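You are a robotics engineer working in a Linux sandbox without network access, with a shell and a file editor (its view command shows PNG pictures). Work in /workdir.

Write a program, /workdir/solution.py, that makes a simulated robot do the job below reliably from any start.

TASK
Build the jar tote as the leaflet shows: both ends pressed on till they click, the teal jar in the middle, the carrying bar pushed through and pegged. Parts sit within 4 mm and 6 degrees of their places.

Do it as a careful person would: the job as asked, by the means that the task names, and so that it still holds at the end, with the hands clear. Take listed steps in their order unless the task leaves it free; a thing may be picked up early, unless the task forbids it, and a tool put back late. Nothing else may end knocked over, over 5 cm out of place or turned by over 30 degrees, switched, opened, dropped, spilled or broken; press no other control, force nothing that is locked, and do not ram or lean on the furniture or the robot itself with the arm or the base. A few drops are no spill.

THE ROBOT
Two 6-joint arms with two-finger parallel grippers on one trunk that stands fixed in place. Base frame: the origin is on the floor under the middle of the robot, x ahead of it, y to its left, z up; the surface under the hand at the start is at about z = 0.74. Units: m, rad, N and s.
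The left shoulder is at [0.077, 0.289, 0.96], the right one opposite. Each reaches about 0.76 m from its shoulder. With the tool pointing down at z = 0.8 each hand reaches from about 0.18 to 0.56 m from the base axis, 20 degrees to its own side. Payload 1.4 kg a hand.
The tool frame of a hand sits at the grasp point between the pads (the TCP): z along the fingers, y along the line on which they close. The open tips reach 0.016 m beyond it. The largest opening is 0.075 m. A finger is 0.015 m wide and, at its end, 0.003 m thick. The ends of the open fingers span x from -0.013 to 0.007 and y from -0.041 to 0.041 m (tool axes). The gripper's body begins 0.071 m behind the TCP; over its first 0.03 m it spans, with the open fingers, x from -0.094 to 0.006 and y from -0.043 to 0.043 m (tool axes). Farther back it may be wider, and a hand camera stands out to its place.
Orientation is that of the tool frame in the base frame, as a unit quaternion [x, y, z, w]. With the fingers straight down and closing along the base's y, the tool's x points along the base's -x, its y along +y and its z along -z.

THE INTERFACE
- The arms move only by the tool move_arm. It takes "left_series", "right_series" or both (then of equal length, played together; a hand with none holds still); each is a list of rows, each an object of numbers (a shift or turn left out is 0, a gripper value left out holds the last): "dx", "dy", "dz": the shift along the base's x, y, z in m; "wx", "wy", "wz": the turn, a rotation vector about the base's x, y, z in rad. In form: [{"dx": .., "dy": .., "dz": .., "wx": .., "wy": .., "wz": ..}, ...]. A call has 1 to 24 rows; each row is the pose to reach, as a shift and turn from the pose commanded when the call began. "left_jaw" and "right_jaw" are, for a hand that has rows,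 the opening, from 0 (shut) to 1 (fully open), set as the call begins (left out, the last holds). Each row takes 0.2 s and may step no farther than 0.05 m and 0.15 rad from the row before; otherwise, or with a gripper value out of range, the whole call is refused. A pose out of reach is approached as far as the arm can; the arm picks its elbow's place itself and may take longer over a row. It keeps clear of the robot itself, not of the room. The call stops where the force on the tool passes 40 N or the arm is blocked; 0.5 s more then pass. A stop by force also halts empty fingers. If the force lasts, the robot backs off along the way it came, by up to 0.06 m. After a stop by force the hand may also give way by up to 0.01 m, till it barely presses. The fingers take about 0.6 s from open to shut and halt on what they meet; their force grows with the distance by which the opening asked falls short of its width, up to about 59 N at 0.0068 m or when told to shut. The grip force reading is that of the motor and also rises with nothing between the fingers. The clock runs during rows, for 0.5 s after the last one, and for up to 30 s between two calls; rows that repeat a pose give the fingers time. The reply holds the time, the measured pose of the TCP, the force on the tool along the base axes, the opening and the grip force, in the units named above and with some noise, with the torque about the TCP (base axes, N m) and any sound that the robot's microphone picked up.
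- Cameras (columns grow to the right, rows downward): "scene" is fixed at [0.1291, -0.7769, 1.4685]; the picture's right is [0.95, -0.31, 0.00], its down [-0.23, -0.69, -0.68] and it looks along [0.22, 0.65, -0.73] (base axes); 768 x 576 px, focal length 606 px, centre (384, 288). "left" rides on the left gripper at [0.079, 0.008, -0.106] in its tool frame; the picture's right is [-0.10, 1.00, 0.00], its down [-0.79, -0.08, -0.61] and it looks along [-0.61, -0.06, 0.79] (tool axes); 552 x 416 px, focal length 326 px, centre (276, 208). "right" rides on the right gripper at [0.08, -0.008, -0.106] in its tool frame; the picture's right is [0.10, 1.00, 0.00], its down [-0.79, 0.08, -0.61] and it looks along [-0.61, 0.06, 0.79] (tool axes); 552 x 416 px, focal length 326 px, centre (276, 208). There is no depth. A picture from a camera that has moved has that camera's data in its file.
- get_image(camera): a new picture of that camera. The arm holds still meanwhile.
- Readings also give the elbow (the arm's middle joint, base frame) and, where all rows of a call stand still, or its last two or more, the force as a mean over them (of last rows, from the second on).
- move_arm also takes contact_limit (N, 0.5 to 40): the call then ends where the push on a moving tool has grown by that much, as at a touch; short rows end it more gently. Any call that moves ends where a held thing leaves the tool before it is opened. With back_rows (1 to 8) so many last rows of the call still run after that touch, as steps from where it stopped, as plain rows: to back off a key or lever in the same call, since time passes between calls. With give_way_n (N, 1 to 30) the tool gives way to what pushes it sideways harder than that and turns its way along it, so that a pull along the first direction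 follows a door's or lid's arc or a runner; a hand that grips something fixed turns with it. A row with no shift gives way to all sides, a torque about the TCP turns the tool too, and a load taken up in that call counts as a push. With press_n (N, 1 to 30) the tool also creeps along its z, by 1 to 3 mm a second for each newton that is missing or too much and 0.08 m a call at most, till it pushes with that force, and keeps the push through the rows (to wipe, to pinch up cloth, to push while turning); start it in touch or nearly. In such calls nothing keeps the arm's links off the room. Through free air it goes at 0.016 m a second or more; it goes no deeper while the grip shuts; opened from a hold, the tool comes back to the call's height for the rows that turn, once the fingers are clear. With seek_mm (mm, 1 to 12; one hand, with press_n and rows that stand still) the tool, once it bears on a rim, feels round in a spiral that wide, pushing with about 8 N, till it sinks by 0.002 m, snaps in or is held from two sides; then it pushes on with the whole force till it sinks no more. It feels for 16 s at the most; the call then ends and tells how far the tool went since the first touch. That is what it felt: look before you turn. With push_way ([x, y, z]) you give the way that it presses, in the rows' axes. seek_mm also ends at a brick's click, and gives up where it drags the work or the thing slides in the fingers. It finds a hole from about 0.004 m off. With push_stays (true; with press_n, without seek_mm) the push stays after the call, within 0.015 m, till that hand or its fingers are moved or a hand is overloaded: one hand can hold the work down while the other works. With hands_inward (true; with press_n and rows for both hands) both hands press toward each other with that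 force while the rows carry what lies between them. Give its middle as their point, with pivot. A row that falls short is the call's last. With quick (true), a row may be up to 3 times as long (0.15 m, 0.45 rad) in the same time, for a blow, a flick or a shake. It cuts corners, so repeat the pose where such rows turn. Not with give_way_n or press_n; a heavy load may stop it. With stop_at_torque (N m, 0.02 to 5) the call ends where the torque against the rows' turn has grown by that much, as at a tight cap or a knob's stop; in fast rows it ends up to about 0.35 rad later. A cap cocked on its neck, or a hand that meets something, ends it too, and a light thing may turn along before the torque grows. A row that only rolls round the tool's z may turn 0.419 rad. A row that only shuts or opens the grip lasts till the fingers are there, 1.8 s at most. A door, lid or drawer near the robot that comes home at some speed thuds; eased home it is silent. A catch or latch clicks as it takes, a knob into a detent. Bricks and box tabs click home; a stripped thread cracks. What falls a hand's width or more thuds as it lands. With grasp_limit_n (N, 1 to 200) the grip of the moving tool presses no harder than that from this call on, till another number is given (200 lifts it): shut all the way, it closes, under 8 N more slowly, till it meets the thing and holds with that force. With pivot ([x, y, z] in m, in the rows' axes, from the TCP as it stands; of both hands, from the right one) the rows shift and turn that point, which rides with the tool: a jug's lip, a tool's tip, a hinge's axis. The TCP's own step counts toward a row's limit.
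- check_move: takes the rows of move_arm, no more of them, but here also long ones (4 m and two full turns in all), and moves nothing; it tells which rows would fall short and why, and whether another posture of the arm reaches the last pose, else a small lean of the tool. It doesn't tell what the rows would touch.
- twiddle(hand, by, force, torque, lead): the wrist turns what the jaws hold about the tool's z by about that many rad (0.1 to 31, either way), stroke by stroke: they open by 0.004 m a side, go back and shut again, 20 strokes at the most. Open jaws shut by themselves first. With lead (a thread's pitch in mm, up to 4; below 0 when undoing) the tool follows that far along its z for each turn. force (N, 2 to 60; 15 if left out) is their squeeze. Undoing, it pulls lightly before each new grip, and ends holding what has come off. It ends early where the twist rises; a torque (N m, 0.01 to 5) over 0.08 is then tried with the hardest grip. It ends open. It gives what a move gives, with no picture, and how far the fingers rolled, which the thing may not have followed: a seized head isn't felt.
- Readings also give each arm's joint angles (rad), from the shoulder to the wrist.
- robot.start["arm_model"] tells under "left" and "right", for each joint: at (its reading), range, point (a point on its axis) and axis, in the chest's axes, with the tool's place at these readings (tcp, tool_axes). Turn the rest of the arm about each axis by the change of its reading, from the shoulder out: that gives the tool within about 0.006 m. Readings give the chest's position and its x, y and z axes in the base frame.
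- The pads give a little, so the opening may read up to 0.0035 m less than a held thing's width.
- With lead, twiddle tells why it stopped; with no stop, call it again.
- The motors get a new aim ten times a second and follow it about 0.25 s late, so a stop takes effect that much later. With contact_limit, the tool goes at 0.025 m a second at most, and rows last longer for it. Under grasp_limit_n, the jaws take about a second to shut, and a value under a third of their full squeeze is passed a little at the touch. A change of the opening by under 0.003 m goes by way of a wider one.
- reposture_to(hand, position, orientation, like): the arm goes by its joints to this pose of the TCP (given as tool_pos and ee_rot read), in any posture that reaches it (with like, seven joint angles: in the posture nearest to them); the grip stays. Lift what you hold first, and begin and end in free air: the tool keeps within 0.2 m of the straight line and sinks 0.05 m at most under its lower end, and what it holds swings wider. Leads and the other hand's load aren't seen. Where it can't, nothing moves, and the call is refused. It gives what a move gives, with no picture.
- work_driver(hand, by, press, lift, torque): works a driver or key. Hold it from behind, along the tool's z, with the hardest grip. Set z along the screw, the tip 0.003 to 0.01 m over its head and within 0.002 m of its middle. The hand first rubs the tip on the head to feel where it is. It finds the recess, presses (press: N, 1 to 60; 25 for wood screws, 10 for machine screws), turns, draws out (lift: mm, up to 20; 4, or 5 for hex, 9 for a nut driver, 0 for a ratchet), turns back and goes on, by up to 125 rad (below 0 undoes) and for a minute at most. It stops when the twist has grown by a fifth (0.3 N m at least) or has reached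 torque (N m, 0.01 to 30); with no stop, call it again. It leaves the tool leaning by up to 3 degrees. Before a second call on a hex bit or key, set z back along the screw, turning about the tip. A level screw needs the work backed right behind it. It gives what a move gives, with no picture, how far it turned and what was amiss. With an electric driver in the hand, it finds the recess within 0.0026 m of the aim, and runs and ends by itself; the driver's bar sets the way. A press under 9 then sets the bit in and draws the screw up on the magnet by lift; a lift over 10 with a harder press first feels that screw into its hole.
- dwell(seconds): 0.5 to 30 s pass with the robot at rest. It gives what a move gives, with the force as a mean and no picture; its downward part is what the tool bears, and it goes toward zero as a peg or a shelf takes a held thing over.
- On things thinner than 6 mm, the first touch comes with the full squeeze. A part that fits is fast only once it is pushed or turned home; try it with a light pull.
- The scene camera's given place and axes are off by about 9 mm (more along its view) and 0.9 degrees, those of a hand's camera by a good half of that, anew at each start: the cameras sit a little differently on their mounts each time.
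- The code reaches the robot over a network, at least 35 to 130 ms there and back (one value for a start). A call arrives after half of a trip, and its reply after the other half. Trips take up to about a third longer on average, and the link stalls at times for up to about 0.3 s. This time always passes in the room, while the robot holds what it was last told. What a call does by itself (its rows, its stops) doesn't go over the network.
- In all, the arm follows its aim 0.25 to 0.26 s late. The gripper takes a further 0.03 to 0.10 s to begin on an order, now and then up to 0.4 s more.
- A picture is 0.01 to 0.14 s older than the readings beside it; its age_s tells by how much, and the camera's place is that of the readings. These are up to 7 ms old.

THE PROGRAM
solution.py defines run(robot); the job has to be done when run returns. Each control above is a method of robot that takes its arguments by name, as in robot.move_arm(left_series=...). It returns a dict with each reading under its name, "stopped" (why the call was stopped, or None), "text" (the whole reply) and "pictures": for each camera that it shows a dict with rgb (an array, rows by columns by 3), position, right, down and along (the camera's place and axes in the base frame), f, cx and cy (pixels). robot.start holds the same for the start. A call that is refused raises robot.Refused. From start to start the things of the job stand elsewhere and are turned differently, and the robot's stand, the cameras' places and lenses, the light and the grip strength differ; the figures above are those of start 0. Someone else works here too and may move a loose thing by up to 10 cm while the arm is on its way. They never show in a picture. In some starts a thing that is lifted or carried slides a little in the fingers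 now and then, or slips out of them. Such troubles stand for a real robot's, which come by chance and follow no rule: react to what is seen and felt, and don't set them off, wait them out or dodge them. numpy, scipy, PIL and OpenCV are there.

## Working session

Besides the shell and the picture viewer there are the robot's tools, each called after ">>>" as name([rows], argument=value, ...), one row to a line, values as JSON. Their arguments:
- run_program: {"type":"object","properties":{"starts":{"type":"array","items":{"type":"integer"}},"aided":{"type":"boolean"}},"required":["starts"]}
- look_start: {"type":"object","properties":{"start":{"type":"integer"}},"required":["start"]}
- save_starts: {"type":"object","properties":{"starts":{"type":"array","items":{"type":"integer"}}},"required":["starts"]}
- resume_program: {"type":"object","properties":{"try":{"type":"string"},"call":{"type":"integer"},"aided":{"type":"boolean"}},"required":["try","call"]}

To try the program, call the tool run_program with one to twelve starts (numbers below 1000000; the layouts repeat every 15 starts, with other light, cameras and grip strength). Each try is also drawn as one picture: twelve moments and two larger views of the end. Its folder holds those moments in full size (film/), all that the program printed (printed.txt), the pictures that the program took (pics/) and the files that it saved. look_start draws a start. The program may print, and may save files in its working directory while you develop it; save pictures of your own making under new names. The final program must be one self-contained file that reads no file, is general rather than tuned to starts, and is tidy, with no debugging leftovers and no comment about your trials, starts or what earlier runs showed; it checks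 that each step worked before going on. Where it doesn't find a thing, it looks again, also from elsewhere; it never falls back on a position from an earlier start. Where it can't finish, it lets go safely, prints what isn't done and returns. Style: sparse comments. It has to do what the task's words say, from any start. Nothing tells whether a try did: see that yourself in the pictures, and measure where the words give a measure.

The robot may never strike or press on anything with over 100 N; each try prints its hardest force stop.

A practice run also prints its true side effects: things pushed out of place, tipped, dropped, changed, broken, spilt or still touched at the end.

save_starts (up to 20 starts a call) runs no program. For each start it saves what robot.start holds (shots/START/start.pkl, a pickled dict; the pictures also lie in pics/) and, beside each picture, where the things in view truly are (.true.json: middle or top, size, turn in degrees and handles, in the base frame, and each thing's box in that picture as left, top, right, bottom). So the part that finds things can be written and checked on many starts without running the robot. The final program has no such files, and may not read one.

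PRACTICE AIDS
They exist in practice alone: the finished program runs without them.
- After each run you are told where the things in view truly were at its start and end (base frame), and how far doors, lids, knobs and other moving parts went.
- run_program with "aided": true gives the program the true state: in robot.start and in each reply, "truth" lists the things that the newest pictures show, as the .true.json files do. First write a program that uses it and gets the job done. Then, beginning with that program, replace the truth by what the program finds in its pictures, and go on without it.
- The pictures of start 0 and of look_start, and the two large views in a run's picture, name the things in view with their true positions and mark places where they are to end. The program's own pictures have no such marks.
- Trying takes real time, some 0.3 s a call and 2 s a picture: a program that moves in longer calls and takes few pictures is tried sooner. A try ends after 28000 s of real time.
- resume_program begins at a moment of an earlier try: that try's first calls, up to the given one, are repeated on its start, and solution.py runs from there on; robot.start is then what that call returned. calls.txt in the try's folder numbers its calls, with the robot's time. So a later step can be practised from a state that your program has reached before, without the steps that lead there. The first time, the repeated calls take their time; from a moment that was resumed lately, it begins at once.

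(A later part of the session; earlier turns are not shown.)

```bash
cd /workdir; cat src/h_grasp.py
```

```text
# ---------------------------------------------------------------- grasps, and the places where parts go

# The tool's pose in the thing's frame once it is held and as the fingers close, which may tip it.
Grasp = namedtuple("Grasp", "hold take width opening tip cost")
PAD = np.array([-1, 0, 8]) * MM
BACK, ABOVE = 0.025, 0.035


def pinch(point, across, along, lean, width, cost=0.0, tip=0, short=0):
    along = rot(across * lean * DEG) @ along
    hold = pose(np.multiply(point, MM), np.c_[np.cross(across, along), across, along]) @ pose(-PAD - short * MM * EZ)
    take = turned(hold, EX * tip * DEG, np.array([0, 0, 0.018]))
    take = take @ pose(-0.013 * abs(np.sin(tip * DEG)) * EZ)
    opening = min(width + 16 + 14 * abs(np.sin(tip * DEG)), 74)
    return Grasp(hold, take, width * MM, opening * MM, tip, cost + (lean / 60) ** 2 + abs(tip) / 15 + short / 8)


def blind(x, lean):
    """Whether the hand's camera sees neither shoulder of a slat held like this."""
    return x > np.interp(lean, (-40, -10, 10, 30), (-10, -45, -45, -90))


def make_grasps():
    leans = range(-130, 131, 10)
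    sideways = [lean for lean in leans if abs(lean) > 40]
    grasps = {"end": [pinch((0, 0, 163), EX, -EZ, lean, 16, cost=0.3) for lean in leans]
              + [pinch((0, 0, 146), EY, -EZ, lean, 44) for lean in leans]
              + [pinch((0, 0, z), EY, -EZ, lean, 44, short=4) for z in (133, 146, 157) for lean in sideways[::2]]
              + [pinch((0, y, z), EX, -EY, lean, 16, cost=1.5) for y, z in ((48, 8), (25, 90), (14, 130))
                 for lean in (-40, -20, 0, 20, 40)],
              "slat": [pinch((x, 0, 14), EY, -EZ, lean, 12, cost=(x / 80) ** 2 + blind(x, lean), tip=tip)
                       for x in range(-90, 91, 15) for lean in range(-40, 41, 10) for tip in (0, -15, 15, -25, 25, -35, 35)]
              + [pinch((x, -4, 14), EZ, EY, lean, 28, cost=1 + (x / 60) ** 2) for x in range(-90, 91, 30)
                 for lean in (-30, 0, 30)],
              "bar": [pinch((x, 0, 2), EY, -EZ, lean, 16) for x in range(-120, 121, 15) for lean in range(-45, 46, 15)]
              + [pinch((x, -3, 0), EZ, EY, lean, 16, cost=1) for x in range(-120, 121, 30) for lean in (-30, 0, 30)],
              "jar": [pinch((0, 0, 56), EY, -EZ, lean, 42.4) for lean in leans]
              + [pinch((0, 0, 30), EY, -EZ, lean, 50, cost=1) for lean in leans],
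              "peg": [pinch((0, 0, 45), EY, -EZ, lean, 14) for lean in leans]
              + [pinch((0, 0, 45), EY, -EZ, lean, 14, short=4) for lean in sideways]}
    for kind, choice in grasps.items():
        bodies = [(grasp, hand_balls(round(grasp.width / MM))[:-FINGER_BALLS]) for grasp in choice]
        grasps[kind] = [grasp for grasp, balls in bodies
                        if (SHAPES[kind].distance(carry(grasp.hold, balls[:, :3])) > balls[:, 3] + 0.003).all()]
    grasps["teal jar"] = grasps["jar"]
    return grasps


GRASPS = make_grasps()
# The turns that leave a thing as it was.
ALIKE = {kind: np.array([flat(0, 0, 0, yaw * DEG) for yaw in range(0, 360, 15)]) for kind in ROUND}
ALIKE["end"] = ALIKE["jar"][::12]
for name in ("slat", "bar"):
    ALIKE[name] = np.array([turned(np.eye(4), np.pi * axis, SHAPES[name].middle) for axis in (0 * EX, EX, EY, EZ)])


def straightening(kind, T):
    """Of the turns that leave a thing as it was, the one that best undoes the turn of the pose T."""
    return ALIKE[kind][np.einsum("ab,nba->n", T[:3, :3], ALIKE[kind][:, :3, :3]).argmax()]


# How far a part may stay behind after its stages. One that is well in drops home by itself; a pull might lift the tote.
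LAGS = {"slat": (4.5, 7.5, np.inf), "peg": (3.4, 5, np.inf)}


class Site:
    """Where a part goes in its base, and how it gets there against the way.

    It arrives at hover, is lined up at ready till its key points are within play, and goes in by stages.
    It must be held within a span of its length. Snug tells how closely its seat, the goal in the floor, fixes it.
    """

    def __init__(self, name, kind, base, place, keys, play, hover, ready, stages, snug, way=EZ, span=(-150, 150)):
        self.name, self.kind, self.base, self.place, self.goal, self.way = name, kind, base, place, place, way
        self.keys, self.play, self.span = np.array(keys) * MM, play * MM, np.array(span) * MM
        self.ready, self.stages, self.snug = ready, stages, snug
        self.hover, self.lags = self.backed(hover * MM), np.array(LAGS.get(kind, (4.2,) * 3)) * MM

    def pose(self):
        return self.base.pose() @ self.place

    def backed(self, by):
        return shifted(self.ready, by * self.way)

    def draw(self):
        """The shift that takes a peg, and the bar with it, to its goal."""
        return np.clip((inv(self.base.place @ self.place) @ self.goal)[0, 3], -0.006, 0.006) * EX * (self.kind == "peg")

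    def miss(self, thing, step):
        """How far each key point of a thing is from where a step has it, along the site's axes."""
        return carry(inv(self.pose()) @ thing.pose(), self.keys) - carry(step, self.keys)

    def offset(self, thing):
        """The shift of a seated part's middle from its goal, and its turn."""
        middle = pose(thing.shape.middle)
        offset = gap(self.goal @ middle, thing.place @ straightening(self.kind, inv(self.goal) @ thing.place) @ middle)
        return offset * (1, 1, 1, 1, 1, self.kind not in ROUND)

    def holds(self, thing, within=3.5 * MM):
        offset = self.offset(thing)
        return norm(offset[:3]) < within and norm(offset[3:]) < 5 * DEG


def at(x=0.0, y=0.0, z=0.0):
    return pose(np.array([x, y, z]) * MM)


def end_site(floor, side):
    return Site("end", "end", floor, at(115 * side, 0, 12), [(0, -20, 0), (0, 20, 0)], 1, 23, at(z=15), [[at(z=6)]],
                doubt(0.1, 0.05), span=(125, 171))


def slat_site(floor, side, level):
    """One tenon dips in, the shoulder is drawn against that end, and then the other tenon follows.

    Both come in over the ends' sloping flanks, which lead them into the slots.
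    """
    mouth = 58 - 28 * level

    def slant(shift, low, high):
        first, second = (np.array([x, -side * np.interp(z, (-7, -2), (0, 2)), mouth + z]) for x, z in ((107, low), (-107, high)))
        along = unit(first - second)
        across = unit(np.cross(EZ, along))
        return pose(((first + second) / 2 + shift * EX) * MM, np.c_[along, across, np.cross(along, across)])

    stages = [[slant(-3, -2, 14), slant(-3, -9, 9)],
              [slant(3.5, -9, 9), slant(3.5, -9, 2), slant(3, -9, -2), slant(1.5, -13, -13)],
              [at(z=mouth - 18), at(z=-1)]]
    return Site(("lower slat", "upper slat")[level], "slat", floor, at(0, 43.1 * side, 26 + 28 * level),
                [(107, 0, 0), (-107, 0, 0)], 1.6, 15, slant(-3, 5, 20), stages, doubt((0.8, 0.4, 0.15), (1, 0.05, 0.15)))


def jar_site(floor, side):
    kind = "jar" if side else "teal jar"
    return Site(kind, kind, floor, at(68 * side, 0, 12), [(0, 0, 0)], 2, 68, at(z=11), [[at(z=-1)]],
                doubt((1, 1, 0.15), (0.2, 0.2, 90)))


def circling(first, last, radii, count):
    """Steps from one point to another that wind round the way between them, and end on it."""
    across = np.linalg.svd(np.subtract([last], first))[2][1:]
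    turns = 1.1 * np.arange(count)
    rings = np.linspace(*radii, count)[:, None] * np.c_[np.cos(turns), np.sin(turns)] @ across
    return [at(*point) for point in np.linspace(first, last, count) + rings] + [at(*last)]


def bar_site(floor, turn, leg):
    """Through the first end till the bar balances in it, on through the second end, and to the middle if need be.

    The second end rocks back at a touch, and drops over the tip when the circling bar finds its hole.
    """
    place, tip, snug = flat(0, 0, 0.1581, turn), [(147, 0, 0)], doubt((30, 0.6, 0.7), (0.7, 0.15, 0.25))
    if leg == 0:
        return Site("bar's first end", "bar", floor, place @ at(-115), tip, 0.6, 22, at(-159),
                    [[at(-148)], [at(-85)], [at()]], doubt((30, 0.6, 0.7), (0.7, 9, 9)), -EX, (-80, -20))
    if leg == 1:
        stages = [circling((-34, 0, 0), (-33, 0, 0), (0.5, 2.2), 14), circling((-12, 0, 0), (0, 0, 0), (1.2, 1), 14)]
        return Site("bar", "bar", floor, place, tip, 1, 71, at(-44), stages, snug, -EX, (50, 95))
    return Site("bar", "bar", floor, place, tip, 2, 9, at(-2), [[at()]], snug, -EX, (-70, 70))


def peg_site(bar, side):
    """The peg finds its hole, and draws the bar out a little so that its head passes the end."""
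    out = side * np.sign(bar.place[0, 0])
    stages = [circling((0, 0, 20), (0, 0, 16.5), (1, 1), 12), [at(1.5 * out, 0, 18), at(1.5 * out, 0, 10)], [at(z=0.5)]]
    site = Site("peg", "peg", bar, at(132 * out, 0, -14), [(0, 0, 0)], 0.8, 19, at(z=25), stages,
                doubt((30, 0.8, 0.5), (2, 2, 90)))
    site.goal = at(132 * side, 0, 143.5)
    return site


def way_out(tools):
    """The way by which open fingers leave a thing: up, unless one of them lies under it."""
    y, z = tools[..., :3, 1], tools[..., :3, 2]
    return unit(EZ - y * y[..., 2:] - z * abs(y[..., 2:]))


def cramped(spare, room, ease=0.0):
    """The cost of having only so much distance to spare, and only so much room in the joints."""
    costs = 4 * (1 - np.minimum(spare / 0.01, 1)) ** 2 + 2 * (1 - np.minimum(room / 0.25, 1)) ** 2
    return np.where((spare > 0.0015 - ease) & (room > 0.03 - 10 * ease), costs, np.inf)


def strain(world, arm, poses, opening, skip, load=None, beside=None, ease=0.0):
    """The cost of each row of tool poses: small with room to spare, else infinite.

    The other arm is at rest or at the joint angles beside. The load holds points of the part at a row's last pose.
    """
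    q = arm.solve(poses)
    room = arm.room(q).min(1)
    able = np.nonzero(room > 0)[0]
    costs, other = np.full(len(poses), np.inf), world.other(arm)
    for some in np.array_split(able, len(able) // 200 + 1):
        if len(some):
            spare = world.clearance(arm, q[some].reshape(-1, 6), opening, skip,
                                    moved={other: other.rest if beside is None else beside})
            spare = spare.reshape(len(some), -1).min(1)
            balls = arm.balls(q[some, -1], opening)
            if load is not None:
                links = balls[:, :ARM_BALLS]
                spare = np.minimum(spare, (norm(links[:, :, None, :3] - load) - links[..., 3:]).min((1, 2)) - 0.008)
            costs[some] = cramped(spare, room[some], ease) + world.intruding(balls[:, :-FINGER_BALLS]) / 0.012
    return costs


def moving(tools, *shifts):
    """Rows of poses: each tool pose under each of the shifts."""
    poses = np.repeat(tools[:, None], len(shifts), 1)
    for column, shift in enumerate(shifts):
        poses[:, column, :3, 3] += shift
    return poses


def strains(world, arm, frames, tools, openings, moves, skip, **options):
    """Costs by tool pose, given in a thing's frame, and by frame; moves gives the shifts for tool poses."""
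    costs = np.zeros((len(tools), len(frames)))
    for opening in np.unique(openings):
        some, back = np.unique(tools[openings == opening], axis=0, return_inverse=True)
        poses = (frames @ some[:, None]).reshape(-1, 4, 4)
        found = strain(world, arm, moving(poses, *moves(poses)), opening, skip, **options)
        costs[openings == opening] = found.reshape(len(some), -1)[back.ravel()]
    return costs


def taking(world, arm, thing, T, grasps, **options):
    """The costs of taking a thing from the pose T, or from several, by grasp and by turn that leaves it as it was."""
    def moves(tools):
        return -BACK * tools[:, :3, 2], ABOVE * EZ - BACK * tools[:, :3, 2], 0.045 * EZ, 0

    frames = (T[..., None, :, :] @ ALIKE[thing.kind]).reshape(-1, 4, 4)
    costs = strains(world, arm, frames, np.array([grasp.take for grasp in grasps]),
                    np.array([grasp.opening for grasp in grasps]), moves, [thing], **options)
    stands = (frames[:, 2, 2] > 0.99) & (thing.parent is None)
    return np.where(np.outer([grasp.tip != 0 for grasp in grasps], ~stands), np.inf, costs)


def leaving(world, arm, site, holds, widths, skip=(), ease=0.0):
    T, last = site.pose(), site.stages[-1][-1]
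    third = T[:3, :3] @ gap(last, site.hover)[:3] / 3
    costs = np.maximum(
        strains(world, arm, T @ last @ ALIKE[site.kind], holds, widths + 0.006,
                lambda tools: (ABOVE * way_out(tools), third, 0), skip, ease=ease),
        strains(world, arm, T @ site.hover @ ALIKE[site.kind], holds, widths + 0.006, lambda tools: (-third, 0), skip,
                load=carry(T @ site.hover, SHAPES[site.kind].probes), ease=ease))
    tools = ALIKE[site.kind] @ holds[:, None]
    spots = (tools[..., :3, :3] @ PAD + tools[..., :3, 3])[..., SHAPES[site.kind].high.argmax()]
    if site.kind == "bar":
        costs += 1.5 * (tools[..., 0, 0] < 0.5) + (site.span[1] - spots) / 0.05
    return np.where((spots > site.span[0] - 5 * ease) & (spots < site.span[1] + 5 * ease), costs, np.inf)


def placing(world, arm, site):
    """The costs of taking the thing in a hand to a site, for each turn that leaves it as it was."""
    return leaving(world, arm, site, inv(arm.held.place)[None], np.array([arm.opening]), [arm.held], 0.002)[0]


def onward(world, arm, thing, sites):
    """The best grasps for a hand that is to bring a thing to one of the sites, and their costs."""
    grasps = [grasp for grasp in GRASPS[thing.kind] if not grasp.tip]
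    holds, widths = np.array([grasp.hold for grasp in grasps]), np.array([grasp.width for grasp in grasps])
    puts = np.min([np.full(len(grasps), 12.0)] + [leaving(world, arm, site, holds, widths, [thing]).min(1) for site in sites], 0)
    costs = puts + [grasp.cost * (1 + (put == 12)) for grasp, put in zip(grasps, puts)]
    best = np.argsort(costs)[:12]
    return [grasps[i] for i in best], costs[best]


def stopovers(world, thing, sites):
    """Free places where a thing can rest on the table, and the cost of taking it on from each to one of the sites."""
    rests, rng, count = RESTS[thing.kind][:2][::-1 if thing.kind in HOLDERS else 1], world.rng, 3000
    ways = rng.integers(len(rests), size=count)
    spots = rng.uniform((0.25, -0.35, TABLE + 0.003, -np.pi), (0.58, 0.35, TABLE + 0.003, np.pi), (count, 4))
    places = np.array([flat(*spot) @ rests[way] for spot, way in zip(spots, ways)])
    points = thing.shape.probes @ places[:, :3, :3].transpose(0, 2, 1) + places[:, None, :3, 3]
    spare = world.spare(points.reshape(-1, 3), np.zeros(points[..., 0].size), [thing]).reshape(count, -1).min(1)
    free = np.nonzero((spare > 0.018) & world.bare(points).all(1))[0][:600 // (3 + len(ALIKE[thing.kind]) // 4)]
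    costs = np.full(len(free), 20.0)
    for arm in world.arms if len(free) else ():
        grasps, own = onward(world, arm, thing, sites)
        takes = taking(world, arm, thing, places[free], grasps).reshape(len(grasps), len(free), -1)
        costs = np.minimum(costs, (own[:, None] + takes.min(2)).min(0))
    return places[free], costs + 6 * ways[free] * (thing.kind != "bar") + 3 * abs(spots[free, 1])


def laying(world, arm, thing, hold, width, places):
    """The costs of laying a thing down, by place and by turn that leaves it as it was."""
    frames = (places[:, None] @ ALIKE[thing.kind]).reshape(-1, 4, 4)
    return strains(world, arm, frames, hold[None], np.array([width + 0.016]),
                   lambda tools: (0, ABOVE * EZ, ABOVE * way_out(tools)), [thing]).reshape(len(places), len(ALIKE[thing.kind]))


def crowding(thing, hold, width, grasps):
    """The costs of a second hand on a held thing, by grasp and turn, as far as the hands themselves are in the way."""
    mine, theirs = hand_balls(round(width / MM) + 16), hand_balls(round(max(grasp.opening for grasp in grasps) / MM))
    tools = inv(hold) @ ALIKE[thing.kind] @ np.array([grasp.hold for grasp in grasps])[:, None]
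    centres = theirs[:, :3] @ tools[..., :3, :3].swapaxes(-1, -2) + tools[..., None, :3, 3]
    apart = (cdist(centres.reshape(-1, 3), mine[:, :3]) - mine[:, 3]).min(1).reshape(centres.shape[:3])
    return cramped((apart - theirs[:, 3]).min(2) - 0.012, 1)


def passing(world, giver, thing, hold, width, grasps, own):
    """How best to pass a thing to the other hand: the cost, the giver's joint angles, the grasp and its turn."""
    taker, rng, count = world.other(giver), world.rng, 1200
    pairs = (own[:, None] + crowding(thing, hold, width, grasps)).ravel()
    takes = (ALIKE[thing.kind] @ np.array([grasp.hold for grasp in grasps])[:, None]).reshape(-1, 4, 4)
    some = np.argsort(pairs)[:24]
    frames = np.array([pose(middle, rot(rng.normal(size=3) * 0.6) @ rot(EZ * rng.uniform(-np.pi, np.pi))
                            @ giver.chain.home[:3, :3] @ hold[:3, :3].T) @ pose(-thing.shape.middle)
                       for middle in rng.uniform((0.3, -0.15, 0.98), (0.47, 0.15, 1.1), (count, 3))])
    tools = frames @ hold
    costs = strain(world, giver, moving(tools, 0, -(BACK + ABOVE) * tools[:, :3, 2]), width + 0.016, [thing])
    promise = costs + (pairs[some] + cramped(1, taker.room(taker.solve(frames[:, None] @ takes[some])))).min(1)
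    found = [(np.inf, None, None, None)]
    for i in np.argsort(promise)[:min(np.isfinite(promise).sum(), 30)]:
        q = giver.solve(tools[i])
        if world.clearance(giver, q[None], width, load=Thing(thing.kind, thing.shape, inv(hold)), skip=[thing],
                           moved={taker: taker.rest}, lofty=True) > 0.02:
            total = costs[i] + own[:, None] + taking(world, taker, thing, frames[i], grasps, beside=q,
                                                     load=carry(frames[i], thing.shape.probes))
            best, turn = np.unravel_index(total.argmin(), total.shape)
            found.append((total.min() + 3, q, grasps[best], ALIKE[thing.kind][turn]))
    return min(found, key=lambda each: each[0])
```

```bash
cd /workdir; cat src/g_find.py; cat dev/t_hole.py
```

```text
# ---------------------------------------------------------------- finding the things

ROUND = ("jar", "teal jar", "peg")
HOLDERS = {"end": "stand", "peg": "block"}
# How each kind may lie on the table; the first way is the upright one.
RESTS = {kind: [np.eye(4)] for kind in SHAPES}
RESTS["end"].append(pose((-0.085, 0, 0.008), rot(EY * np.pi / 2)))
RESTS["slat"].append(pose((0, 0.014, 0.006), rot(EX * np.pi / 2)))
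RESTS["bar"] = [pose(0.008 * EZ), pose(0.008 * EZ, rot(EX * np.pi / 2))]
RESTS["jar"] += [pose((-0.03, 0, 0.025), rot(EY * np.pi / 2)), pose(0.06 * EZ, rot(EY * np.pi))]
RESTS["teal jar"] = RESTS["jar"]
RESTS["peg"] += [pose((-0.026, 0, 0.007), rot(EY * np.pi / 2)), pose(0.0522 * EZ, rot(EY * np.pi))]
WORK_AREA = np.array([(0.17, -0.62), (0.7, 0.52)])
# Shoulder, elbow and wrist for looking at the near, middle and far part of the table.
GAZES = np.array([(-0.11, 0.3, -0.14), (-0.12, 0.14, -0.22), (0.02, -0.04, -0.34)])


def overlap(a, b):
    if norm(a.middle() - b.middle()) > a.shape.radius + b.shape.radius:
        return False
    if {a.kind, b.kind} == {"peg", "block"} and abs(a.pose()[2, 3] - b.pose()[2, 3]) > 0.004:
        return False
    return any((second.shape.distance(carry(inv(second.pose()) @ first.pose(), first.shape.dots[:200])) < -0.002).any()
               or norm(first.middle() - second.middle()) < 0.008 for first, second in ((a, b), (b, a)))


def leeway(kind, place, askew):
    """How far from a guess a thing may lie, one column a way; askew is 0 for one that lies flat, and up to 1."""
    ways = np.diag(doubt((35, 35, 0.15 + 20 * askew), (0.05 + 14 * askew, 0.05 + 14 * askew, 14)))
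    if kind in ROUND:
        ways[3:] -= np.outer(place[:3, 2], place[:3, 2]) @ ways[3:]
    return ways


def lowest(shape, T):
    return carry(T, shape.corners)[:, 2].min()


def levelled(thing):
    """The nearest pose in which a thing rests flat on the table."""
    T = thing.pose()
    up = T[2, :3]
    faces = [EZ * np.sign(up[2]), unit(up * (1, 1, 0))] if thing.kind in ROUND else np.diag(np.sign(up))
    T = turned(T, np.cross(T[:3, :3] @ max(faces, key=up.dot), EZ), thing.middle())
    return shifted(T, (TABLE - lowest(thing.shape, T)) * EZ)


class Scout:
    """Finds the things that the world lacks, and how far the free table reaches."""

    def __init__(self, world):
        self.world, self.mirages = world, []

    def lacking(self):
        return [kind for kind, count in STOCK.items() if len(self.world.all(kind)) < count]

    def seeds(self, view, eye, known):
        """The pixels over the work area that show none of the known things."""
        u = np.dstack(np.meshgrid(*(np.arange(0, n, 4) for n in view.size))).reshape(-1, 2)
        rays = view.rays(u) @ eye[:3, :3].T
        spots = eye[:2, 3] + rays[:, :2] * (TABLE + 0.02 - eye[2, 3]) / np.minimum(rays[:, 2:], -1e-3)
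        area = ((spots > WORK_AREA[0]) & (spots < WORK_AREA[1])).all(1).reshape(view.size[::-1] // 4)
        known = view.silhouette([(thing.shape, inv(eye) @ thing.pose(), 0) for thing in known])
        return cv2.resize(area.astype(np.uint8), tuple(view.size)) * (1 - view.covered) * (1 - known)

    def guesses(self, view, eye, kind, effort):
        """Where a thing may be: upright; with some effort also lying; with more also leaning on other things."""
        world, shape = self.world, SHAPES[kind]
        rests = RESTS[kind][:1 + effort]
        if effort > 1 and kind in GRASPS:
            tilts = [pose(R=rot(world.rng.normal(size=3) * (0.15, 0.25 * (effort - 1) ** 1.5, 0))) @ rest
                     for rest in rests[:2] + 2 * rests[:2][-1:]]
            rests = rests + [shifted(T, (world.rng.uniform(0, 0.025) - lowest(shape, T)) * EZ) for T in tilts]
        bare = self.seeds(view, eye, world.things)
        anywhere = self.seeds(view, eye, world.all(kind)) if effort > 1 else bare
        return [place for i, rest in enumerate(rests) for place in
                view.guesses(shape, rest, eye, anywhere if i > 3 else bare, world.rng)[:STOCK.get(kind, 1) + 3]]

    def candidates(self, view, camera, kind, effort):
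        """Sightings of new things of a kind, the best first; each with its merit, its guess and how askew it may be."""
        world, shape, eye = self.world, SHAPES[kind], camera.pose()
        parts, found, sway = world.robot_parts(camera, eye), [], world.belief.spread(None, camera)
        places = [(holder.pose() @ pose(seat), True) for holder in world.all(HOLDERS.get(kind)) for seat in SEATS[kind]]
        for place, sunk in places + [(place, False) for place in self.guesses(view, eye, kind, effort)]:
            trial = Thing(kind, shape, place)
            leaning = kind in GRASPS and not sunk and (effort > 1 or (effort and self.crowded(trial)))
            if self.taken(trial, world.all(kind) if leaning else world.things):
                continue
            blockers, fits = world.stage(trial, eye, parts)[2], []
            for askew in range(1 + leaning):
                own = adjoint(inv(eye)) @ trial.sway() @ leeway(kind, place, askew) * (0.05 if sunk else 1)
                start = fits[0].pose if fits and fits[0].support > 0.7 else inv(eye) @ place
                fits.append(view.find(shape, start, own @ own.T + sway, blockers, world.rng, within=3 + 3 * askew))
            fit, askew = (fits[-1], 1) if fits[-1].support > fits[0].support + 0.04 else (fits[0], 0.25 * leaning)
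            trial.place, share = eye @ fit.pose, fit.count / view.whole(shape, fit.pose) + 0.3 * sunk
            merit = min(fit.support - 0.78, (share - 0.75) / 2)
            if share > 0.55 and fit.count > 50:
                merit = max(merit, fit.support - 0.92)
            merit -= 0.1 * any(norm(trial.middle() - spot) < 0.025 for name, spot in self.mirages if name == kind)
            absurd = leaning and (lowest(shape, trial.place) < TABLE - 0.015 or (kind == "peg" and self.in_tote(trial)))
            if (merit > -0.15 and fit.count >= 15 and fit.colour > 0.35 and not absurd
                    and self.surroundings(view, eye, trial, blockers) > (0.6 if leaning else 0.3)):
                found.append((merit, fit, place, askew))
        return sorted(found, key=lambda each: -each[1].support - 0.3 * each[1].colour - 0.2 * each[0])

    def crowded(self, trial):
        return self.world.spare(carry(trial.pose(), trial.shape.probes), np.zeros(48), [trial]).min() < 0.02

    def taken(self, trial, things):
        return any(thing.shape.radius > 0.6 * trial.shape.radius and overlap(trial, thing) for thing in things)

    def in_tote(self, thing):
        floor, = self.world.all("floor")
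        return (abs(carry(inv(floor.pose()) @ thing.pose(), thing.shape.probes)[:, :2]) < (0.13, 0.055)).all(1).any()

    def surroundings(self, view, eye, trial, blockers):
        """How well the table shows round a thing's foot, as it does not round one drawn on the leaflet."""
        ring = carry(trial.pose(), trial.shape.probes) + circle(0.012, 0, sides=48)
        X = carry(inv(eye), ring * (1, 1, 0) + TABLE * EZ)
        X = X[view.sees(X, (blockers[0] + [(trial.shape, inv(eye) @ trial.pose(), MM)], blockers[1]))]
        return 1 if len(X) < 8 else likeness(view.sample(view.tones, view.project(X)), GREEN).mean()

    def discover(self, view, camera, kind, effort, ease):
        world = self.world
        for merit, sighting, place, askew in self.candidates(view, camera, kind, effort):
            trial = Thing(kind, SHAPES[kind], camera.pose() @ sighting.pose)
            if merit < -ease or len(world.all(kind)) == STOCK.get(kind) or self.taken(trial, world.things):
                continue
            for smaller in [thing for thing in world.things if overlap(trial, thing) and thing.parent is None]:
                world.forget(smaller)
            thing = world.add(kind, place, leeway(kind, place, askew))
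            thing.askew = askew > 0
            world.accept(thing, camera, sighting)
            trace('found', kind, thing.middle(), thing.pose()[2, :3], '%.2f %.2f %d merit %.2f' % (*sighting[3:], merit), askew)
            if kind == "full stand":
                return self.unpack(thing)

    def verify(self, thing):
        """Looks at a thing from close by, and from other sides till it is clear how it lies, or that it is not there."""
        world, seen = self.world, 0
        floor, = world.all("floor")
        free = [arm for arm in world.arms if arm.held is None]
        watcher = min(free, key=lambda arm: norm(arm.chain.points[0] - thing.middle()))
        world.park(world.other(watcher))
        for _ in range(3):
            seen += world.examine(watcher, thing)
            vague = unsure(world.belief.spread(thing, floor), carry(inv(floor.pose()) @ thing.pose(), thing.shape.probes[:2]), 0 * EZ)
            if thing.misses > seen or (seen > thing.askew and vague < 0.003):
                break
        trace('verified', thing.kind, seen, thing.misses, vague / MM, thing.middle(), thing.pose()[2, :3])
        if thing.misses > seen or not seen:
            self.mirages.append((thing.kind, thing.middle()))
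            return world.lose(thing)
        thing.hits += 1
        if thing.askew:
            self.level(thing)

    def level(self, thing):
        """A thing that is seen to lie nearly flat on the table does so exactly."""
        flat_pose, probes = levelled(thing), thing.shape.probes
        off = (carry(thing.pose(), probes) - carry(flat_pose, probes))[:, 2]
        if off.max() < 0.004 or not self.crowded(thing):
            there = adjoint(pose(-thing.middle()))
            information = there.T @ np.diag(np.array([0, 0, 1, 1, 1, 0]) / doubt(0.2, 0.1) ** 2) @ there
            self.world.belief.learn(thing, None, flat_pose, information)
            thing.askew = False

    def unpack(self, stand):
        stand.kind, stand.shape = "stand", SHAPES["stand"]
        for seat in SEATS["end"]:
            end = self.world.add("end", pose(seat), doubt((1, 3, 0.3), (0.1, 1, 0.5)))
            end.parent = stand
            self.world.belief.attach(end, None)

    def scan(self, camera, effort=0):
        world, ease = self.world, 0.04 * min(max(effort - 1, 0), 1)
        view = world.picture(camera)
        world.check(view, camera, world.things, world.all("slat") + world.all("bar"))
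        for thing in [thing for thing in world.things if thing.parent is None and thing.misses > min(thing.hits, 2)]:
            world.lose(thing)
        if not world.all("floor"):
            self.discover(view, camera, "floor", 0, ease)
        if not world.all("floor") or world.vagueness(world.all("floor")[0], camera) > 0.008:
            return view
        if not world.all("stand") and not world.all("end"):
            self.discover(view, camera, "full stand", 0, ease + 0.08)
        for kind in self.lacking():
            if effort or kind not in ("stand", "end"):
                self.discover(view, camera, kind, effort, ease)
        if camera.parent is not None:
            X = carry(inv(camera.pose()), GRID)
            world.green |= view.frames(X) & (view.sample(view.paint_map(GREEN, 4), view.project(X) / 2) > 0.6)
        return view

    def bounds(self):
        """Puts the wall where the table's green ends on the left, and the leaflet where it ends ahead."""
        world, x, y = self.world, GRID[0, :, 0], GRID[:, 0, 1]
        for thing in world.things:
            world.green |= thing.shape.distance(carry(inv(thing.pose()), GRID.reshape(-1, 3))).reshape(len(y), -1) < 0.03
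        world.wall = np.median(np.where(world.green, y[:, None], 0).max(0)[(x > 0.25) & (x < 0.5)]) + 0.01
        middle = (y > -0.5) & (y < 0.3)
        bands = np.lib.stride_tricks.sliding_window_view(np.where(world.green, x, 0).max(1)[middle], 40)
        first = np.sort(bands, 1)[:, -12:].mean(1).argmin()
        world.leaflet = np.percentile(bands[first], 60) + 0.005, y[middle][first + 20]

    def viewpoints(self, first, stray):
        """Takes the free hands' cameras over the table, and yields one at each stop."""
        world = self.world
        for arm in (first, world.other(first)):
            turns = (0.6, -0.25) if arm.hand == "right" else (-0.7, 0.0)
            for turn, gazes in zip(turns, (GAZES[[1, 2, 0]], GAZES) if arm.held is None else ()):
                world.park(world.other(arm))
                for gaze in gazes:
                    aside = world.rng.uniform(-stray, stray, 6) * (0.25, 0.05, 0, 0, 0.15, 0.5)
                    world.go(arm, np.r_[turn, gaze, 0, 0] + aside, jaw=0.02)
                    yield arm.camera
                if turn > 0.5:
                    yield world.scene

    def survey(self):
        for camera in self.viewpoints(self.world.arms[1], 0):
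            self.scan(camera)
        self.bounds()

    def search(self, first, rounds):
        """Looks from ever new places till each thing is known and has been seen again."""
        world = self.world
        for again in range(rounds):
            for camera in self.viewpoints(first, 1):
                self.scan(camera, 1 + again)
                self.verify_new()
                if not self.lacking() and all(thing.hits for thing in world.things):
                    return

    def verify_new(self):
        world = self.world
        for thing in [thing for thing in world.things if not thing.hits and thing.kind in GRASPS]:
            if thing in world.things and thing.parent is None and any(floor.hits for floor in world.all("floor")):
                self.verify(thing)
from looks import *
np.set_printoptions(precision=2,suppress=True,linewidth=200)
rows=[]
for run in ('031_start2','031_start5','031_start9','030_start1','030_start6','030_start7','031_start105'):
    L=load_looks(run)
    for n,r in L.items():
        for i,t in enumerate(r['things']):
            if t[0]=='bar' and t[3]=='+' and (r['eye']@t[2])[2,3]<0.85:
                v=View(pic(r),np.zeros(3)); T=t[2]; bl=blockers(r,i)
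                for face,side in itertools.product((EZ,-EZ,EY,-EY),(-1,1)):
                    X=carry(T,np.outer(side*np.r_[108:124:4,128:137:1]*MM,EX)+0.0079*face)
                    cos=-unit(X[-5])@T[:3,:3]@face
                    if cos>0.1 and v.sees(X,bl).all():
                        b=v.sample(v.tones,v.project(X))[:,2]
                        rows.append((abs(face[2]),cos*v.f*0.007/X[-5,2],cos,abs(b[4:]-np.median(b[:4])).max()))
rows=np.array(rows)
for lo,hi in ((0,2),(2,3),(3,4),(4,6),(6,10),(10,99)):
    for z in (1,0):
        s=rows[(rows[:,0]==z)&(rows[:,1]>lo)&(rows[:,1]<=hi),3]
        if len(s): print(lo,hi,'hole' if z else 'plain',len(s),np.percentile(s,[2,10,50,90,98]))
```

```bash
cd /workdir; cat src/c_shapes.py; cat src/a_math.py src/b_chain.py
```

```text
# ---------------------------------------------------------------- shapes, drawn in millimetres

GREEN, DARK, LIGHT, WHITE, GREY, TEAL, BLACK, OTHER = range(8)


def circle(radius, z, x=0.0, y=0.0, sides=24):
    a = np.arange(sides) * 2 * np.pi / sides
    return np.c_[x + radius * np.cos(a), y + radius * np.sin(a), np.full(sides, z)]


def oblong(x0, x1, y0, y1, z):
    return [(x0, y0, z), (x1, y0, z), (x1, y1, z), (x0, y1, z)]


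def mirrored(half):
    return half + [(-y, z) for y, z in half[::-1]]


class Shape:
    """Edges to match in pictures, and convex lumps that hide things and stand in the way."""

    def __init__(self):
        self.edges, self.lumps = [], []

    def loft(self, rings, paint, solid=True, bevel=0):
        """A skin over rings that run anticlockwise round its axis; clockwise ones make a hole."""
        rings = np.array(rings, float) * MM
        ahead = np.roll(rings, -1, 1)
        sides = unit(np.cross((ahead - rings)[:-1] + (ahead - rings)[1:], np.diff(rings, axis=0)))
        cap = np.broadcast_to(unit(rings[-1].mean(0) - rings[0].mean(0)), rings[:1].shape)
        faces = np.concatenate([-cap, sides, cap])
        for a, b, left, right in ((rings, ahead, faces[:-1], faces[1:]),
                                  (rings[:-1], rings[1:], np.roll(sides, 1, 1), sides)):
            for row in np.concatenate([a, b, left, right], -1).reshape(-1, 12):
                self.edges.append(np.r_[row, paint, bevel * MM])
        if solid:
            step = 2 if rings.shape[1] > 12 else 1
            self.lumps += [(np.r_[a[::step], b[::step]], paint) for a, b in zip(rings, rings[1:])]
        return self

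    def box(self, x0, x1, y0, y1, z0, z1, paint, bevel=0):
        return self.loft([oblong(x0, x1, y0, y1, z) for z in (z0, z1)], paint, bevel=bevel)

    def lathe(self, profile, paint, x=0.0, y=0.0, sides=24):
        return self.loft([circle(r, z, x, y, sides) for r, z in profile], paint)

    def bore(self, radius, z0, z1, paint, x=0.0, y=0.0):
        return self.loft([circle(radius, z, x, y)[::-1] for z in (z0, z1)], paint, solid=False)

    def plate(self, outline, half, paint, solid=True):
        return self.loft([[(x, y, z) for y, z in outline] for x in (-half, half)], paint, solid)

    def join(self, other, shift):
        self.edges += [row + np.r_[shift, shift, np.zeros(8)] for row in other.edges]
        self.lumps += [(points + shift, paint) for points, paint in other.lumps]
        return self

    def done(self, spacing=0.005):
        edges = np.array(self.edges)
        pieces = np.ceil(norm(edges[:, 3:6] - edges[:, :3]) / 0.012).astype(int)
        self.group = np.repeat(np.arange(len(edges)), pieces)
        edges = edges[self.group]
        self.step = (edges[:, 3:6] - edges[:, :3]) / pieces[self.group, None]
        self.start = edges[:, :3] + self.step * np.concatenate([np.arange(n) for n in pieces])[:, None]
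        self.left, self.right, self.paint = edges[:, 6:9], edges[:, 9:12], edges[:, 12].astype(int)
        self.sharp, self.bevel = (self.left * self.right).sum(1) < 0.6, edges[:, 13]
        hulls = [ConvexHull(points) for points, _ in self.lumps]
        planes = [np.unique(np.round(hull.equations, 6), axis=0) for hull in hulls]
        most = max(map(len, planes))
        self.planes = np.array([np.r_[p, np.repeat(p[:1], most - len(p), 0)] for p in planes])
        self.corners = np.unique(np.concatenate([points for points, _ in self.lumps]), axis=0)
        self.low, self.high = self.corners.min(0), self.corners.max(0)
        self.middle, self.radius = (self.low + self.high) / 2, norm(self.high - self.low) / 2
        self.bounds = np.c_[np.r_[np.eye(3), -np.eye(3)], np.r_[-self.high, self.low]][None]
        self.sprinkle(hulls, spacing)
        return self

    def sprinkle(self, hulls, spacing):
        rng, dots = np.random.default_rng(0), []
        for hull, (_, paint) in zip(hulls, self.lumps):
            corners = hull.points[hull.simplices]
            area = norm(np.cross(corners[:, 1] - corners[:, 0], corners[:, 2] - corners[:, 0]))
            face = rng.choice(len(area), int(hull.area / spacing ** 2) + 1, p=area / area.sum())
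            points = np.einsum("nc,ncd->nd", rng.dirichlet([1, 1, 1], len(face)), corners[face])
            dots.append(np.c_[points, hull.equations[face, :3], np.full(len(face), paint)])
        dots = rng.permutation(np.concatenate(dots))
        dots = dots[self.distance(dots[:, :3] + 0.2 * MM * dots[:, 3:6]) > 0]
        self.dots, self.normals, self.dot_paint = dots[:, :3], dots[:, 3:6], dots[:, 6].astype(int)
        cloud = np.r_[self.corners, self.dots]
        self.tree, self.spacing = KDTree(cloud), spacing
        chosen, apart = [], norm(cloud - self.middle)
        for _ in range(48):
            chosen.append(cloud[apart.argmax()])
            apart = np.minimum(apart, norm(cloud - chosen[-1]))
        self.probes = np.array(chosen)

    def distance(self, points):
        planes = self.planes.reshape(-1, 4)
        return (points @ planes[:, :3].T + planes[:, 3]).reshape(-1, *self.planes.shape[:2]).max(2).min(1)

    def apart(self, points):
        """The distance, truer off edges and corners than the planes alone give it."""
        planes = self.distance(points)
        rounded = np.sqrt(np.maximum(self.tree.query(points)[0] ** 2 - 2 * self.spacing ** 2, 0))
        return np.where(planes > 0, np.maximum(planes, rounded), planes)

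    def hides(self, eye, points, grow):
        hidden = np.ones(len(points), bool)
        for planes in (self.bounds, self.planes):
            outside = planes[..., :3] @ eye + planes[..., 3] - grow
            rate = ((points[hidden] - eye) @ planes.reshape(-1, 4)[:, :3].T).reshape(-1, *outside.shape) + 1e-12
            t = -outside / rate
            hidden[hidden] = (np.where(rate < 0, t, 0).max(2) < np.where(rate > 0, t, 1).min(2)).any(1)
            if not hidden.any():
                break
        return hidden


class Cluster:
    """Shapes, each at its place, that are matched in pictures as one."""

    def __init__(self, members):
        self.members = [(shape, inv(T)) for shape, T in members]
        for name in ("start", "dots", "probes"):
            setattr(self, name, np.concatenate([carry(T, getattr(shape, name)) for shape, T in members]))
        for name in ("step", "left", "right", "normals"):
            setattr(self, name, np.concatenate([getattr(shape, name) @ T[:3, :3].T for shape, T in members]))
        for name in ("paint", "sharp", "bevel", "dot_paint"):
            setattr(self, name, np.concatenate([getattr(shape, name) for shape, _ in members]))
        self.group = np.concatenate([shape.group + 600 * i for i, (shape, _) in enumerate(members)])
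        mixed = np.random.default_rng(0).permutation(len(self.dots))[:4000]
        self.dots, self.normals, self.dot_paint = self.dots[mixed], self.normals[mixed], self.dot_paint[mixed]
        self.middle = (self.probes.min(0) + self.probes.max(0)) / 2
        self.radius = norm(self.probes - self.middle).max() + 0.005

    def hides(self, eye, points, grow):
        hidden = np.zeros(len(points), bool)
        for shape, back in self.members:
            if not hidden.all():
                hidden[~hidden] = shape.hides(carry(back, eye), carry(back, points[~hidden]), grow)
        return hidden


G = dict(f_x=130, f_y=55, f_b=1.4, s_b=0.5, b_b=1.0, pb_b=0.7, b_h=7.9, b_l=147, f_t=12, i_x=101, i_y=33, i_z=17.5, w_r=26.4, w_x=68, p_x=115, p_y=20, p_r=2.9, p_z=22,
         e_w=39.45, e_sz=67.5, e_hw=21.9, e_nz=124.5, e_cz=163, e_cw=14.2, e_h=8.9, e_hz=146.1, e_pi=46.7, e_pz=71.8, e_pc=1.3, e_pcz=2.5, e_s0=14, e_t=7.9,
         s_x=105.9, s_t=2.95, s_y=5.9, b_x=132, b_r=3.5, b_z=7.4, j_l=21.35, j_lz=49, j_sz=40, j_n=20.6, j_nz=48.5, j_b=5.3, j_bz=4.1,
         g_R=6.9, g_r=2.88, g_z=21.7, g_z2=29.6, g_z3=33.9, g_z4=39.2, g_w=5.27, g_c=1.4, g_cz=1.65, g_t=0.75, g_tz=0.9, st_a=35, st_g=8.8, st_w=12, st_b=7.5, pb_y=27, pb_r=4.3)


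SEATS = {"end": np.array([(-35, 0, 7.5), (35, 0, 7.5)]) * MM, "peg": np.array([(0, -27, 6), (0, 27, 6)]) * MM}


def make_shapes(G=G):
    g = type("g", (), G)
    floor = Shape().box(-g.f_x, g.f_x, -g.f_y, g.f_y, 0, g.f_t, DARK, g.f_b).box(-g.i_x, g.i_x, -g.i_y, g.i_y, g.f_t, g.i_z, LIGHT)
    for x in (-g.w_x, 0, g.w_x):
        floor.bore(g.w_r, g.f_t, g.i_z, LIGHT, x)
    for x, y in itertools.product((-g.p_x, g.p_x), (-g.p_y, g.p_y)):
        floor.lathe([(g.p_r, g.f_t), (g.p_r, g.p_z), (1, 23)], LIGHT, x, y, 12)

    post = [(55, 0), (55, g.e_pz), (g.e_pi + g.e_pc, g.e_pz), (g.e_pi, g.e_pz - g.e_pcz), (g.e_pi, g.e_s0)]
    body, head = [(g.e_w, g.e_s0), (g.e_w, g.e_sz), (g.e_hw, g.e_nz)], [(g.e_hw, g.e_cz), (g.e_cw, 171)]
    under, over = g.e_hz - g.e_h, g.e_hz + g.e_h
    end = Shape().plate(mirrored(post + body + head), g.e_t, WHITE, solid=False)
    end.plate(mirrored([(-g.e_h, under), (-g.e_h, over)]), g.e_t, WHITE, solid=False)
    cheek = [(g.e_h, under), (g.e_hw, under), (g.e_hw, over), (g.e_h, over)]
    for outline in (mirrored([(55, 0), (55, g.e_s0)]), mirrored(body), mirrored([(g.e_hw, g.e_nz), (g.e_hw, under)]),
                    mirrored([(g.e_hw, over)] + head), post, cheek, np.multiply(post, (-1, 1)), np.multiply(cheek, (-1, 1))):
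        end.lumps += Shape().plate(outline, g.e_t, WHITE).lumps

    slat = Shape().box(-g.s_x, g.s_x, -g.s_y, g.s_y, 0, 28, GREY, g.s_b)
    slat.box(-127, -g.s_x, -g.s_t, g.s_t, 0, 28, LIGHT).box(g.s_x, 127, -g.s_t, g.s_t, 0, 28, LIGHT)
    # The bar's holes are countersunk, so their rims show below its faces.
    bar = Shape().box(-g.b_l, g.b_l, -g.b_h, g.b_h, -g.b_h, g.b_h, DARK, g.b_b)
    bar.bore(g.b_r, -g.b_z, g.b_z, DARK, -g.b_x).bore(g.b_r, -g.b_z, g.b_z, DARK, g.b_x)
    bar.lumps = [Shape().box(x0, x1, -g.b_h, g.b_h, -z, z, DARK).lumps[0] for x0, x1, z in
                 ((-g.b_l, -137, g.b_h), (-137, 137, g.b_z), (-127, 127, g.b_h), (137, g.b_l, g.b_h))]
    peg = Shape().lathe([(g.g_r - g.g_t, 0), (g.g_r, g.g_tz), (g.g_r, g.g_z)], DARK, sides=16)
    peg.lathe([(g.g_R, g.g_z), (g.g_R, g.g_z2), (g.g_w, g.g_z3), (g.g_R, g.g_z4), (g.g_R, 52.2 - g.g_cz), (g.g_R - g.g_c, 52.2)], DARK, sides=16)
    stand = Shape().box(-65, 65, -65, 65, 0, g.st_b, LIGHT)
    for x in (-g.st_a - g.st_g - g.st_w, -g.st_a + g.st_g, g.st_a - g.st_g - g.st_w, g.st_a + g.st_g):
        stand.box(x, x + g.st_w, -65, 65, g.st_b, 36, LIGHT)
    block = Shape().box(-22.5, 22.5, -50, 50, 0, 28, LIGHT, g.pb_b)
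    block.bore(g.pb_r, 6, 28, LIGHT, y=-g.pb_y).bore(g.pb_r, 6, 28, LIGHT, y=g.pb_y)
    shapes = dict(floor=floor, end=end, slat=slat, bar=bar, peg=peg, stand=stand, block=block)
    shapes["full stand"] = Shape().join(stand, np.zeros(3)).join(end, SEATS["end"][0]).join(end, SEATS["end"][1])
    for kind, paint in (("jar", WHITE), ("teal jar", TEAL)):
        shapes[kind] = Shape().lathe([(25 - g.j_b, 0), (25, g.j_bz), (25, g.j_sz), (g.j_n, g.j_nz)], paint, sides=32)
        shapes[kind].lathe([(g.j_l, g.j_lz), (g.j_l, 60)], GREY, sides=32)
    return {kind: shape.done(0.002 if kind == "peg" else 0.005) for kind, shape in shapes.items()}


SHAPES = make_shapes()

# A finger's cross sections: back and front in the tool's x, inner and outer face, height along the tool's z.
FINGER = np.array([(-66, 7.4, 3.5, 22.8, -48), (-27.9, 7.2, 0.7, 7.5, -10.8), (-5.5, 7.1, 0.1, 2.8, 16)])
PALM = Shape().box(-95, 7, -64, 64, -92, -48, BLACK).done(0.03)


def fingers(opening):
    """Both fingers at an opening in millimetres."""
    half, shape = opening / 2, Shape()
    shape.loft([oblong(x0, x1, half + y0, half + y1, z) for x0, x1, y0, y1, z in FINGER], BLACK)
    shape.loft([oblong(x0, x1, -half - y1, -half - y0, z) for x0, x1, y0, y1, z in FINGER], BLACK)
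    return shape.done(0.008)


@functools.lru_cache(maxsize=64)
def hand_balls(opening):
    """Balls, as centre and radius in the tool's frame, that fill a hand; the fingers' come last."""
    half = opening / 2
    balls = [(85, 0, -118, 22)] + [(x, 0, -126, 11) for x in (55, 35, 15, -5)]
    balls += [(-44, 0, z, 31) for z in (-105, -135, -165)] + [(-80, 0, -100, 19)]
    balls += [(x, y, -72, 19) for x in (-78, -44, -10) for y in (-32, 0, 32)]
    balls += [(x, y, -55, 11) for x in np.linspace(-86, -2, 5) for y in (-half - 17, half + 17)]
    for z, count in ((13.5, 2), (5, 3), (-4, 3), (-14, 3), (-26, 3), (-40, 3)):
        back, front, inner, outer = (np.interp(z, FINGER[:, 4], column) for column in FINGER.T[:4])
        radius = max(2.5, (outer - inner) / 2)
        for x, side in itertools.product(np.linspace(back + radius, front - radius, count), (-1, 1)):
            balls.append((x, side * (half + outer - radius), z, radius))
    return np.array(balls) * MM


FINGER_BALLS = 34
"""Builds the jar tote: ends, slats, jars, carrying bar and pegs, each steered by the cameras."""
import functools
import itertools
from collections import namedtuple

import cv2
import numpy as np
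from scipy.sparse.csgraph import dijkstra
from scipy.spatial import ConvexHull, KDTree
from scipy.spatial.distance import cdist
from scipy.spatial.transform import Rotation

MM = 0.001
DEG = np.pi / 180
TABLE = 0.74
HANDS = ("left", "right")
EX, EY, EZ = np.eye(3)


class Trouble(Exception):
    """A step did not work out; the job goes on from what can be seen."""


# ---------------------------------------------------------------- poses

def unit(v):
    v = np.asarray(v, float)
    return v / np.maximum(np.linalg.norm(v, axis=-1, keepdims=True), 1e-12)


def skew(v):
    return np.array([[0, -v[2], v[1]], [v[2], 0, -v[0]], [-v[1], v[0], 0]])


def rot(w):
    angle = float(np.sqrt(np.dot(w, w)))
    if angle < 1e-9:
        return np.eye(3) + skew(w)
    k = skew(w) / angle
    return np.eye(3) + np.sin(angle) * k + (1 - np.cos(angle)) * k @ k


def rotvec(R):
    v = 0.5 * np.array([R[2, 1] - R[1, 2], R[0, 2] - R[2, 0], R[1, 0] - R[0, 1]])
    sine, cosine = np.sqrt(v @ v), 0.5 * (R[0, 0] + R[1, 1] + R[2, 2] - 1)
    if cosine < -0.95:
        return Rotation.from_matrix(R).as_rotvec()
    return v if sine < 1e-9 else v * np.arctan2(sine, cosine) / sine


def pose(p=(0, 0, 0), R=None):
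    T = np.eye(4)
    T[:3, 3] = p
    if R is not None:
        T[:3, :3] = R
    return T


def flat(x, y, z, yaw):
    return pose((x, y, z), rot(EZ * yaw))


def inv(T):
    return pose(-T[:3, :3].T @ T[:3, 3], T[:3, :3].T)


def carry(T, points):
    return np.asarray(points) @ T[:3, :3].T + T[:3, 3]


def screw(twist):
    return pose(twist[:3] + skew(twist[3:]) @ twist[:3] / 2, rot(twist[3:]))


def unscrew(T):
    w = rotvec(T[:3, :3])
    return np.concatenate([np.linalg.solve(np.eye(3) + skew(w) / 2, T[:3, 3]), w])


def shifted(T, by):
    return pose(T[:3, 3] + by, T[:3, :3])


def turned(T, w, about=None):
    about = T[:3, 3] if about is None else about
    R = rot(w)
    return pose(about + R @ (T[:3, 3] - about), R @ T[:3, :3])


def gap(A, B):
    """Shift and turn from pose A to pose B, along the axes of their common frame."""
    return np.concatenate([B[:3, 3] - A[:3, 3], rotvec(B[:3, :3] @ A[:3, :3].T)])


def stepped(T, step):
    return pose(T[:3, 3] + step[:3], rot(step[3:]) @ T[:3, :3])


def adjoint(T):
    A = np.zeros((6, 6))
    A[:3, :3] = A[3:, 3:] = T[:3, :3]
    A[:3, 3:] = skew(T[:3, 3]) @ T[:3, :3]
    return A


def yaw_of(v):
    return np.arctan2(v[1], v[0])


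def wrap(angle, period=2 * np.pi):
    return (angle + period / 2) % period - period / 2


def norm(v):
    return np.linalg.norm(v, axis=-1)

# ---------------------------------------------------------------- kinematics

JOINTS = [0, 1, 3, 4, 5, 6]
HOME = np.array([0, 0, 1, 1, 1, 0]) * np.pi / 2
AXES = np.array([EZ, EY, EY, EY, EX, EZ])


def swing(axis, point, angles):
    k = skew(axis)
    angles = np.asarray(angles)[..., None, None]
    T = np.zeros(angles.shape[:-2] + (4, 4))
    T[..., :3, :3] = np.eye(3) + np.sin(angles) * k + (1 - np.cos(angles)) * (k @ k)
    T[..., :3, 3] = point - T[..., :3, :3] @ point
    T[..., 3, 3] = 1
    return T


class Chain:
    """One arm's joints, counted from the posture with the upper arm up and the tool down."""

    def __init__(self, start, hand):
        model = start["arm_model"][hand]
        chest = pose(start["chest position"], np.transpose(start["chest axes"]))
        at = np.array(model["at"])[JOINTS]
        self.first = chest @ pose(model["tcp"], Rotation.from_matrix(np.transpose(model["tool_axes"])).as_matrix())
        moved, points, sense = np.eye(4), [], []
        for i, j in enumerate(JOINTS):
            axis, point = chest[:3, :3] @ unit(model["axis"][j]), carry(chest, model["point"][j])
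            points.append(carry(moved, point))
            sense.append(np.sign(moved[:3, :3] @ axis @ AXES[i]))
            moved = moved @ swing(axis, point, HOME[i] - at[i])
        self.points = np.array(points)
        self.points[:, 1] = points[0][1]
        self.points[4:] = (points[5][0], points[0][1], points[4][2])
        self.home = pose((moved @ self.first)[:3, 3], np.diag([-1.0, 1.0, -1.0]))
        self.wrist = carry(inv(self.home), self.points[4])
        ends = (np.array(model["range"])[JOINTS].T - HOME) * sense
        self.low, self.high = ends.min(0), ends.max(0)

    def links(self, q):
        frames = [swing(AXES[0], self.points[0], q[..., 0])]
        for i in range(1, 6):
            frames.append(frames[-1] @ swing(AXES[i], self.points[i], q[..., i]))
        return np.stack(frames, -3)

    def tool(self, q):
        return self.links(q)[..., 5, :, :] @ self.home

    def twists(self, q):
        """Each joint's motion as shift and turn about the base origin, one column a joint."""
        frames = self.links(q)
        axes = np.einsum("...jab,jb->...ja", frames[..., :3, :3], AXES)
        points = np.einsum("...jab,jb->...ja", frames[..., :3, :3], self.points) + frames[..., :3, 3]
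        return np.concatenate([np.cross(points, axes), axes], -1).swapaxes(-1, -2)

    def weight(self, q, load=0.0):
        """Gravity torque on each joint."""
        frames, twists, p = self.links(q), self.twists(q), self.points
        lumps = [(1, 1.2, (p[1] + p[2]) / 2), (2, 1.0, (p[2] + p[3]) / 2), (3, 0.45, p[4] + 0.04 * EX),
                 (4, 0.4, p[4] - 0.035 * EZ), (5, 0.6, p[4] - 0.076 * EZ), (5, load, self.home[:3, 3])]
        torque = np.zeros(q.shape)
        for link, mass, point in lumps:
            at = frames[..., link, :3, :3] @ point + frames[..., link, :3, 3]
            rise = twists[..., 2, :] + twists[..., 3, :] * at[..., 1:2] - twists[..., 4, :] * at[..., :1]
            torque[..., :link + 1] -= 9.81 * mass * rise[..., :link + 1]
        return torque

    def solve(self, T):
        """Joint angles for tool poses, NaN where the arm is too short."""
        planar = (self.points - self.points[0]) @ np.array([1, 0, 1j])
        upper, fore, hand = np.diff(planar[1:5])
        wrist = T[..., :3, :3] @ self.wrist + T[..., :3, 3] - self.points[0]
        turn = np.arctan2(wrist[..., 1], wrist[..., 0])
        R = swing(EZ, np.zeros(3), -turn)[..., :3, :3] @ T[..., :3, :3] @ self.home[:3, :3].T
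        pitch = np.arctan2(R[..., 0, 2], R[..., 2, 2])
        span = norm(wrist[..., :2]) + 1j * wrist[..., 2] - planar[1] - hand * np.exp(-1j * pitch)
        cosine = (abs(span) ** 2 - abs(upper) ** 2 - abs(fore) ** 2) / (2 * abs(upper * fore))
        bend = np.arccos(np.clip(cosine, -1, 1))
        elbow = bend + np.angle(fore / upper)
        shoulder = np.angle((upper + fore * np.exp(-1j * elbow)) / span)
        q = np.stack([turn, shoulder, elbow, wrap(pitch - shoulder - elbow), -np.arcsin(np.clip(R[..., 1, 2], -1, 1)),
                      np.arctan2(R[..., 1, 0], R[..., 1, 1])], -1)
        return np.where((abs(cosine) < 1)[..., None], q, np.nan)
```

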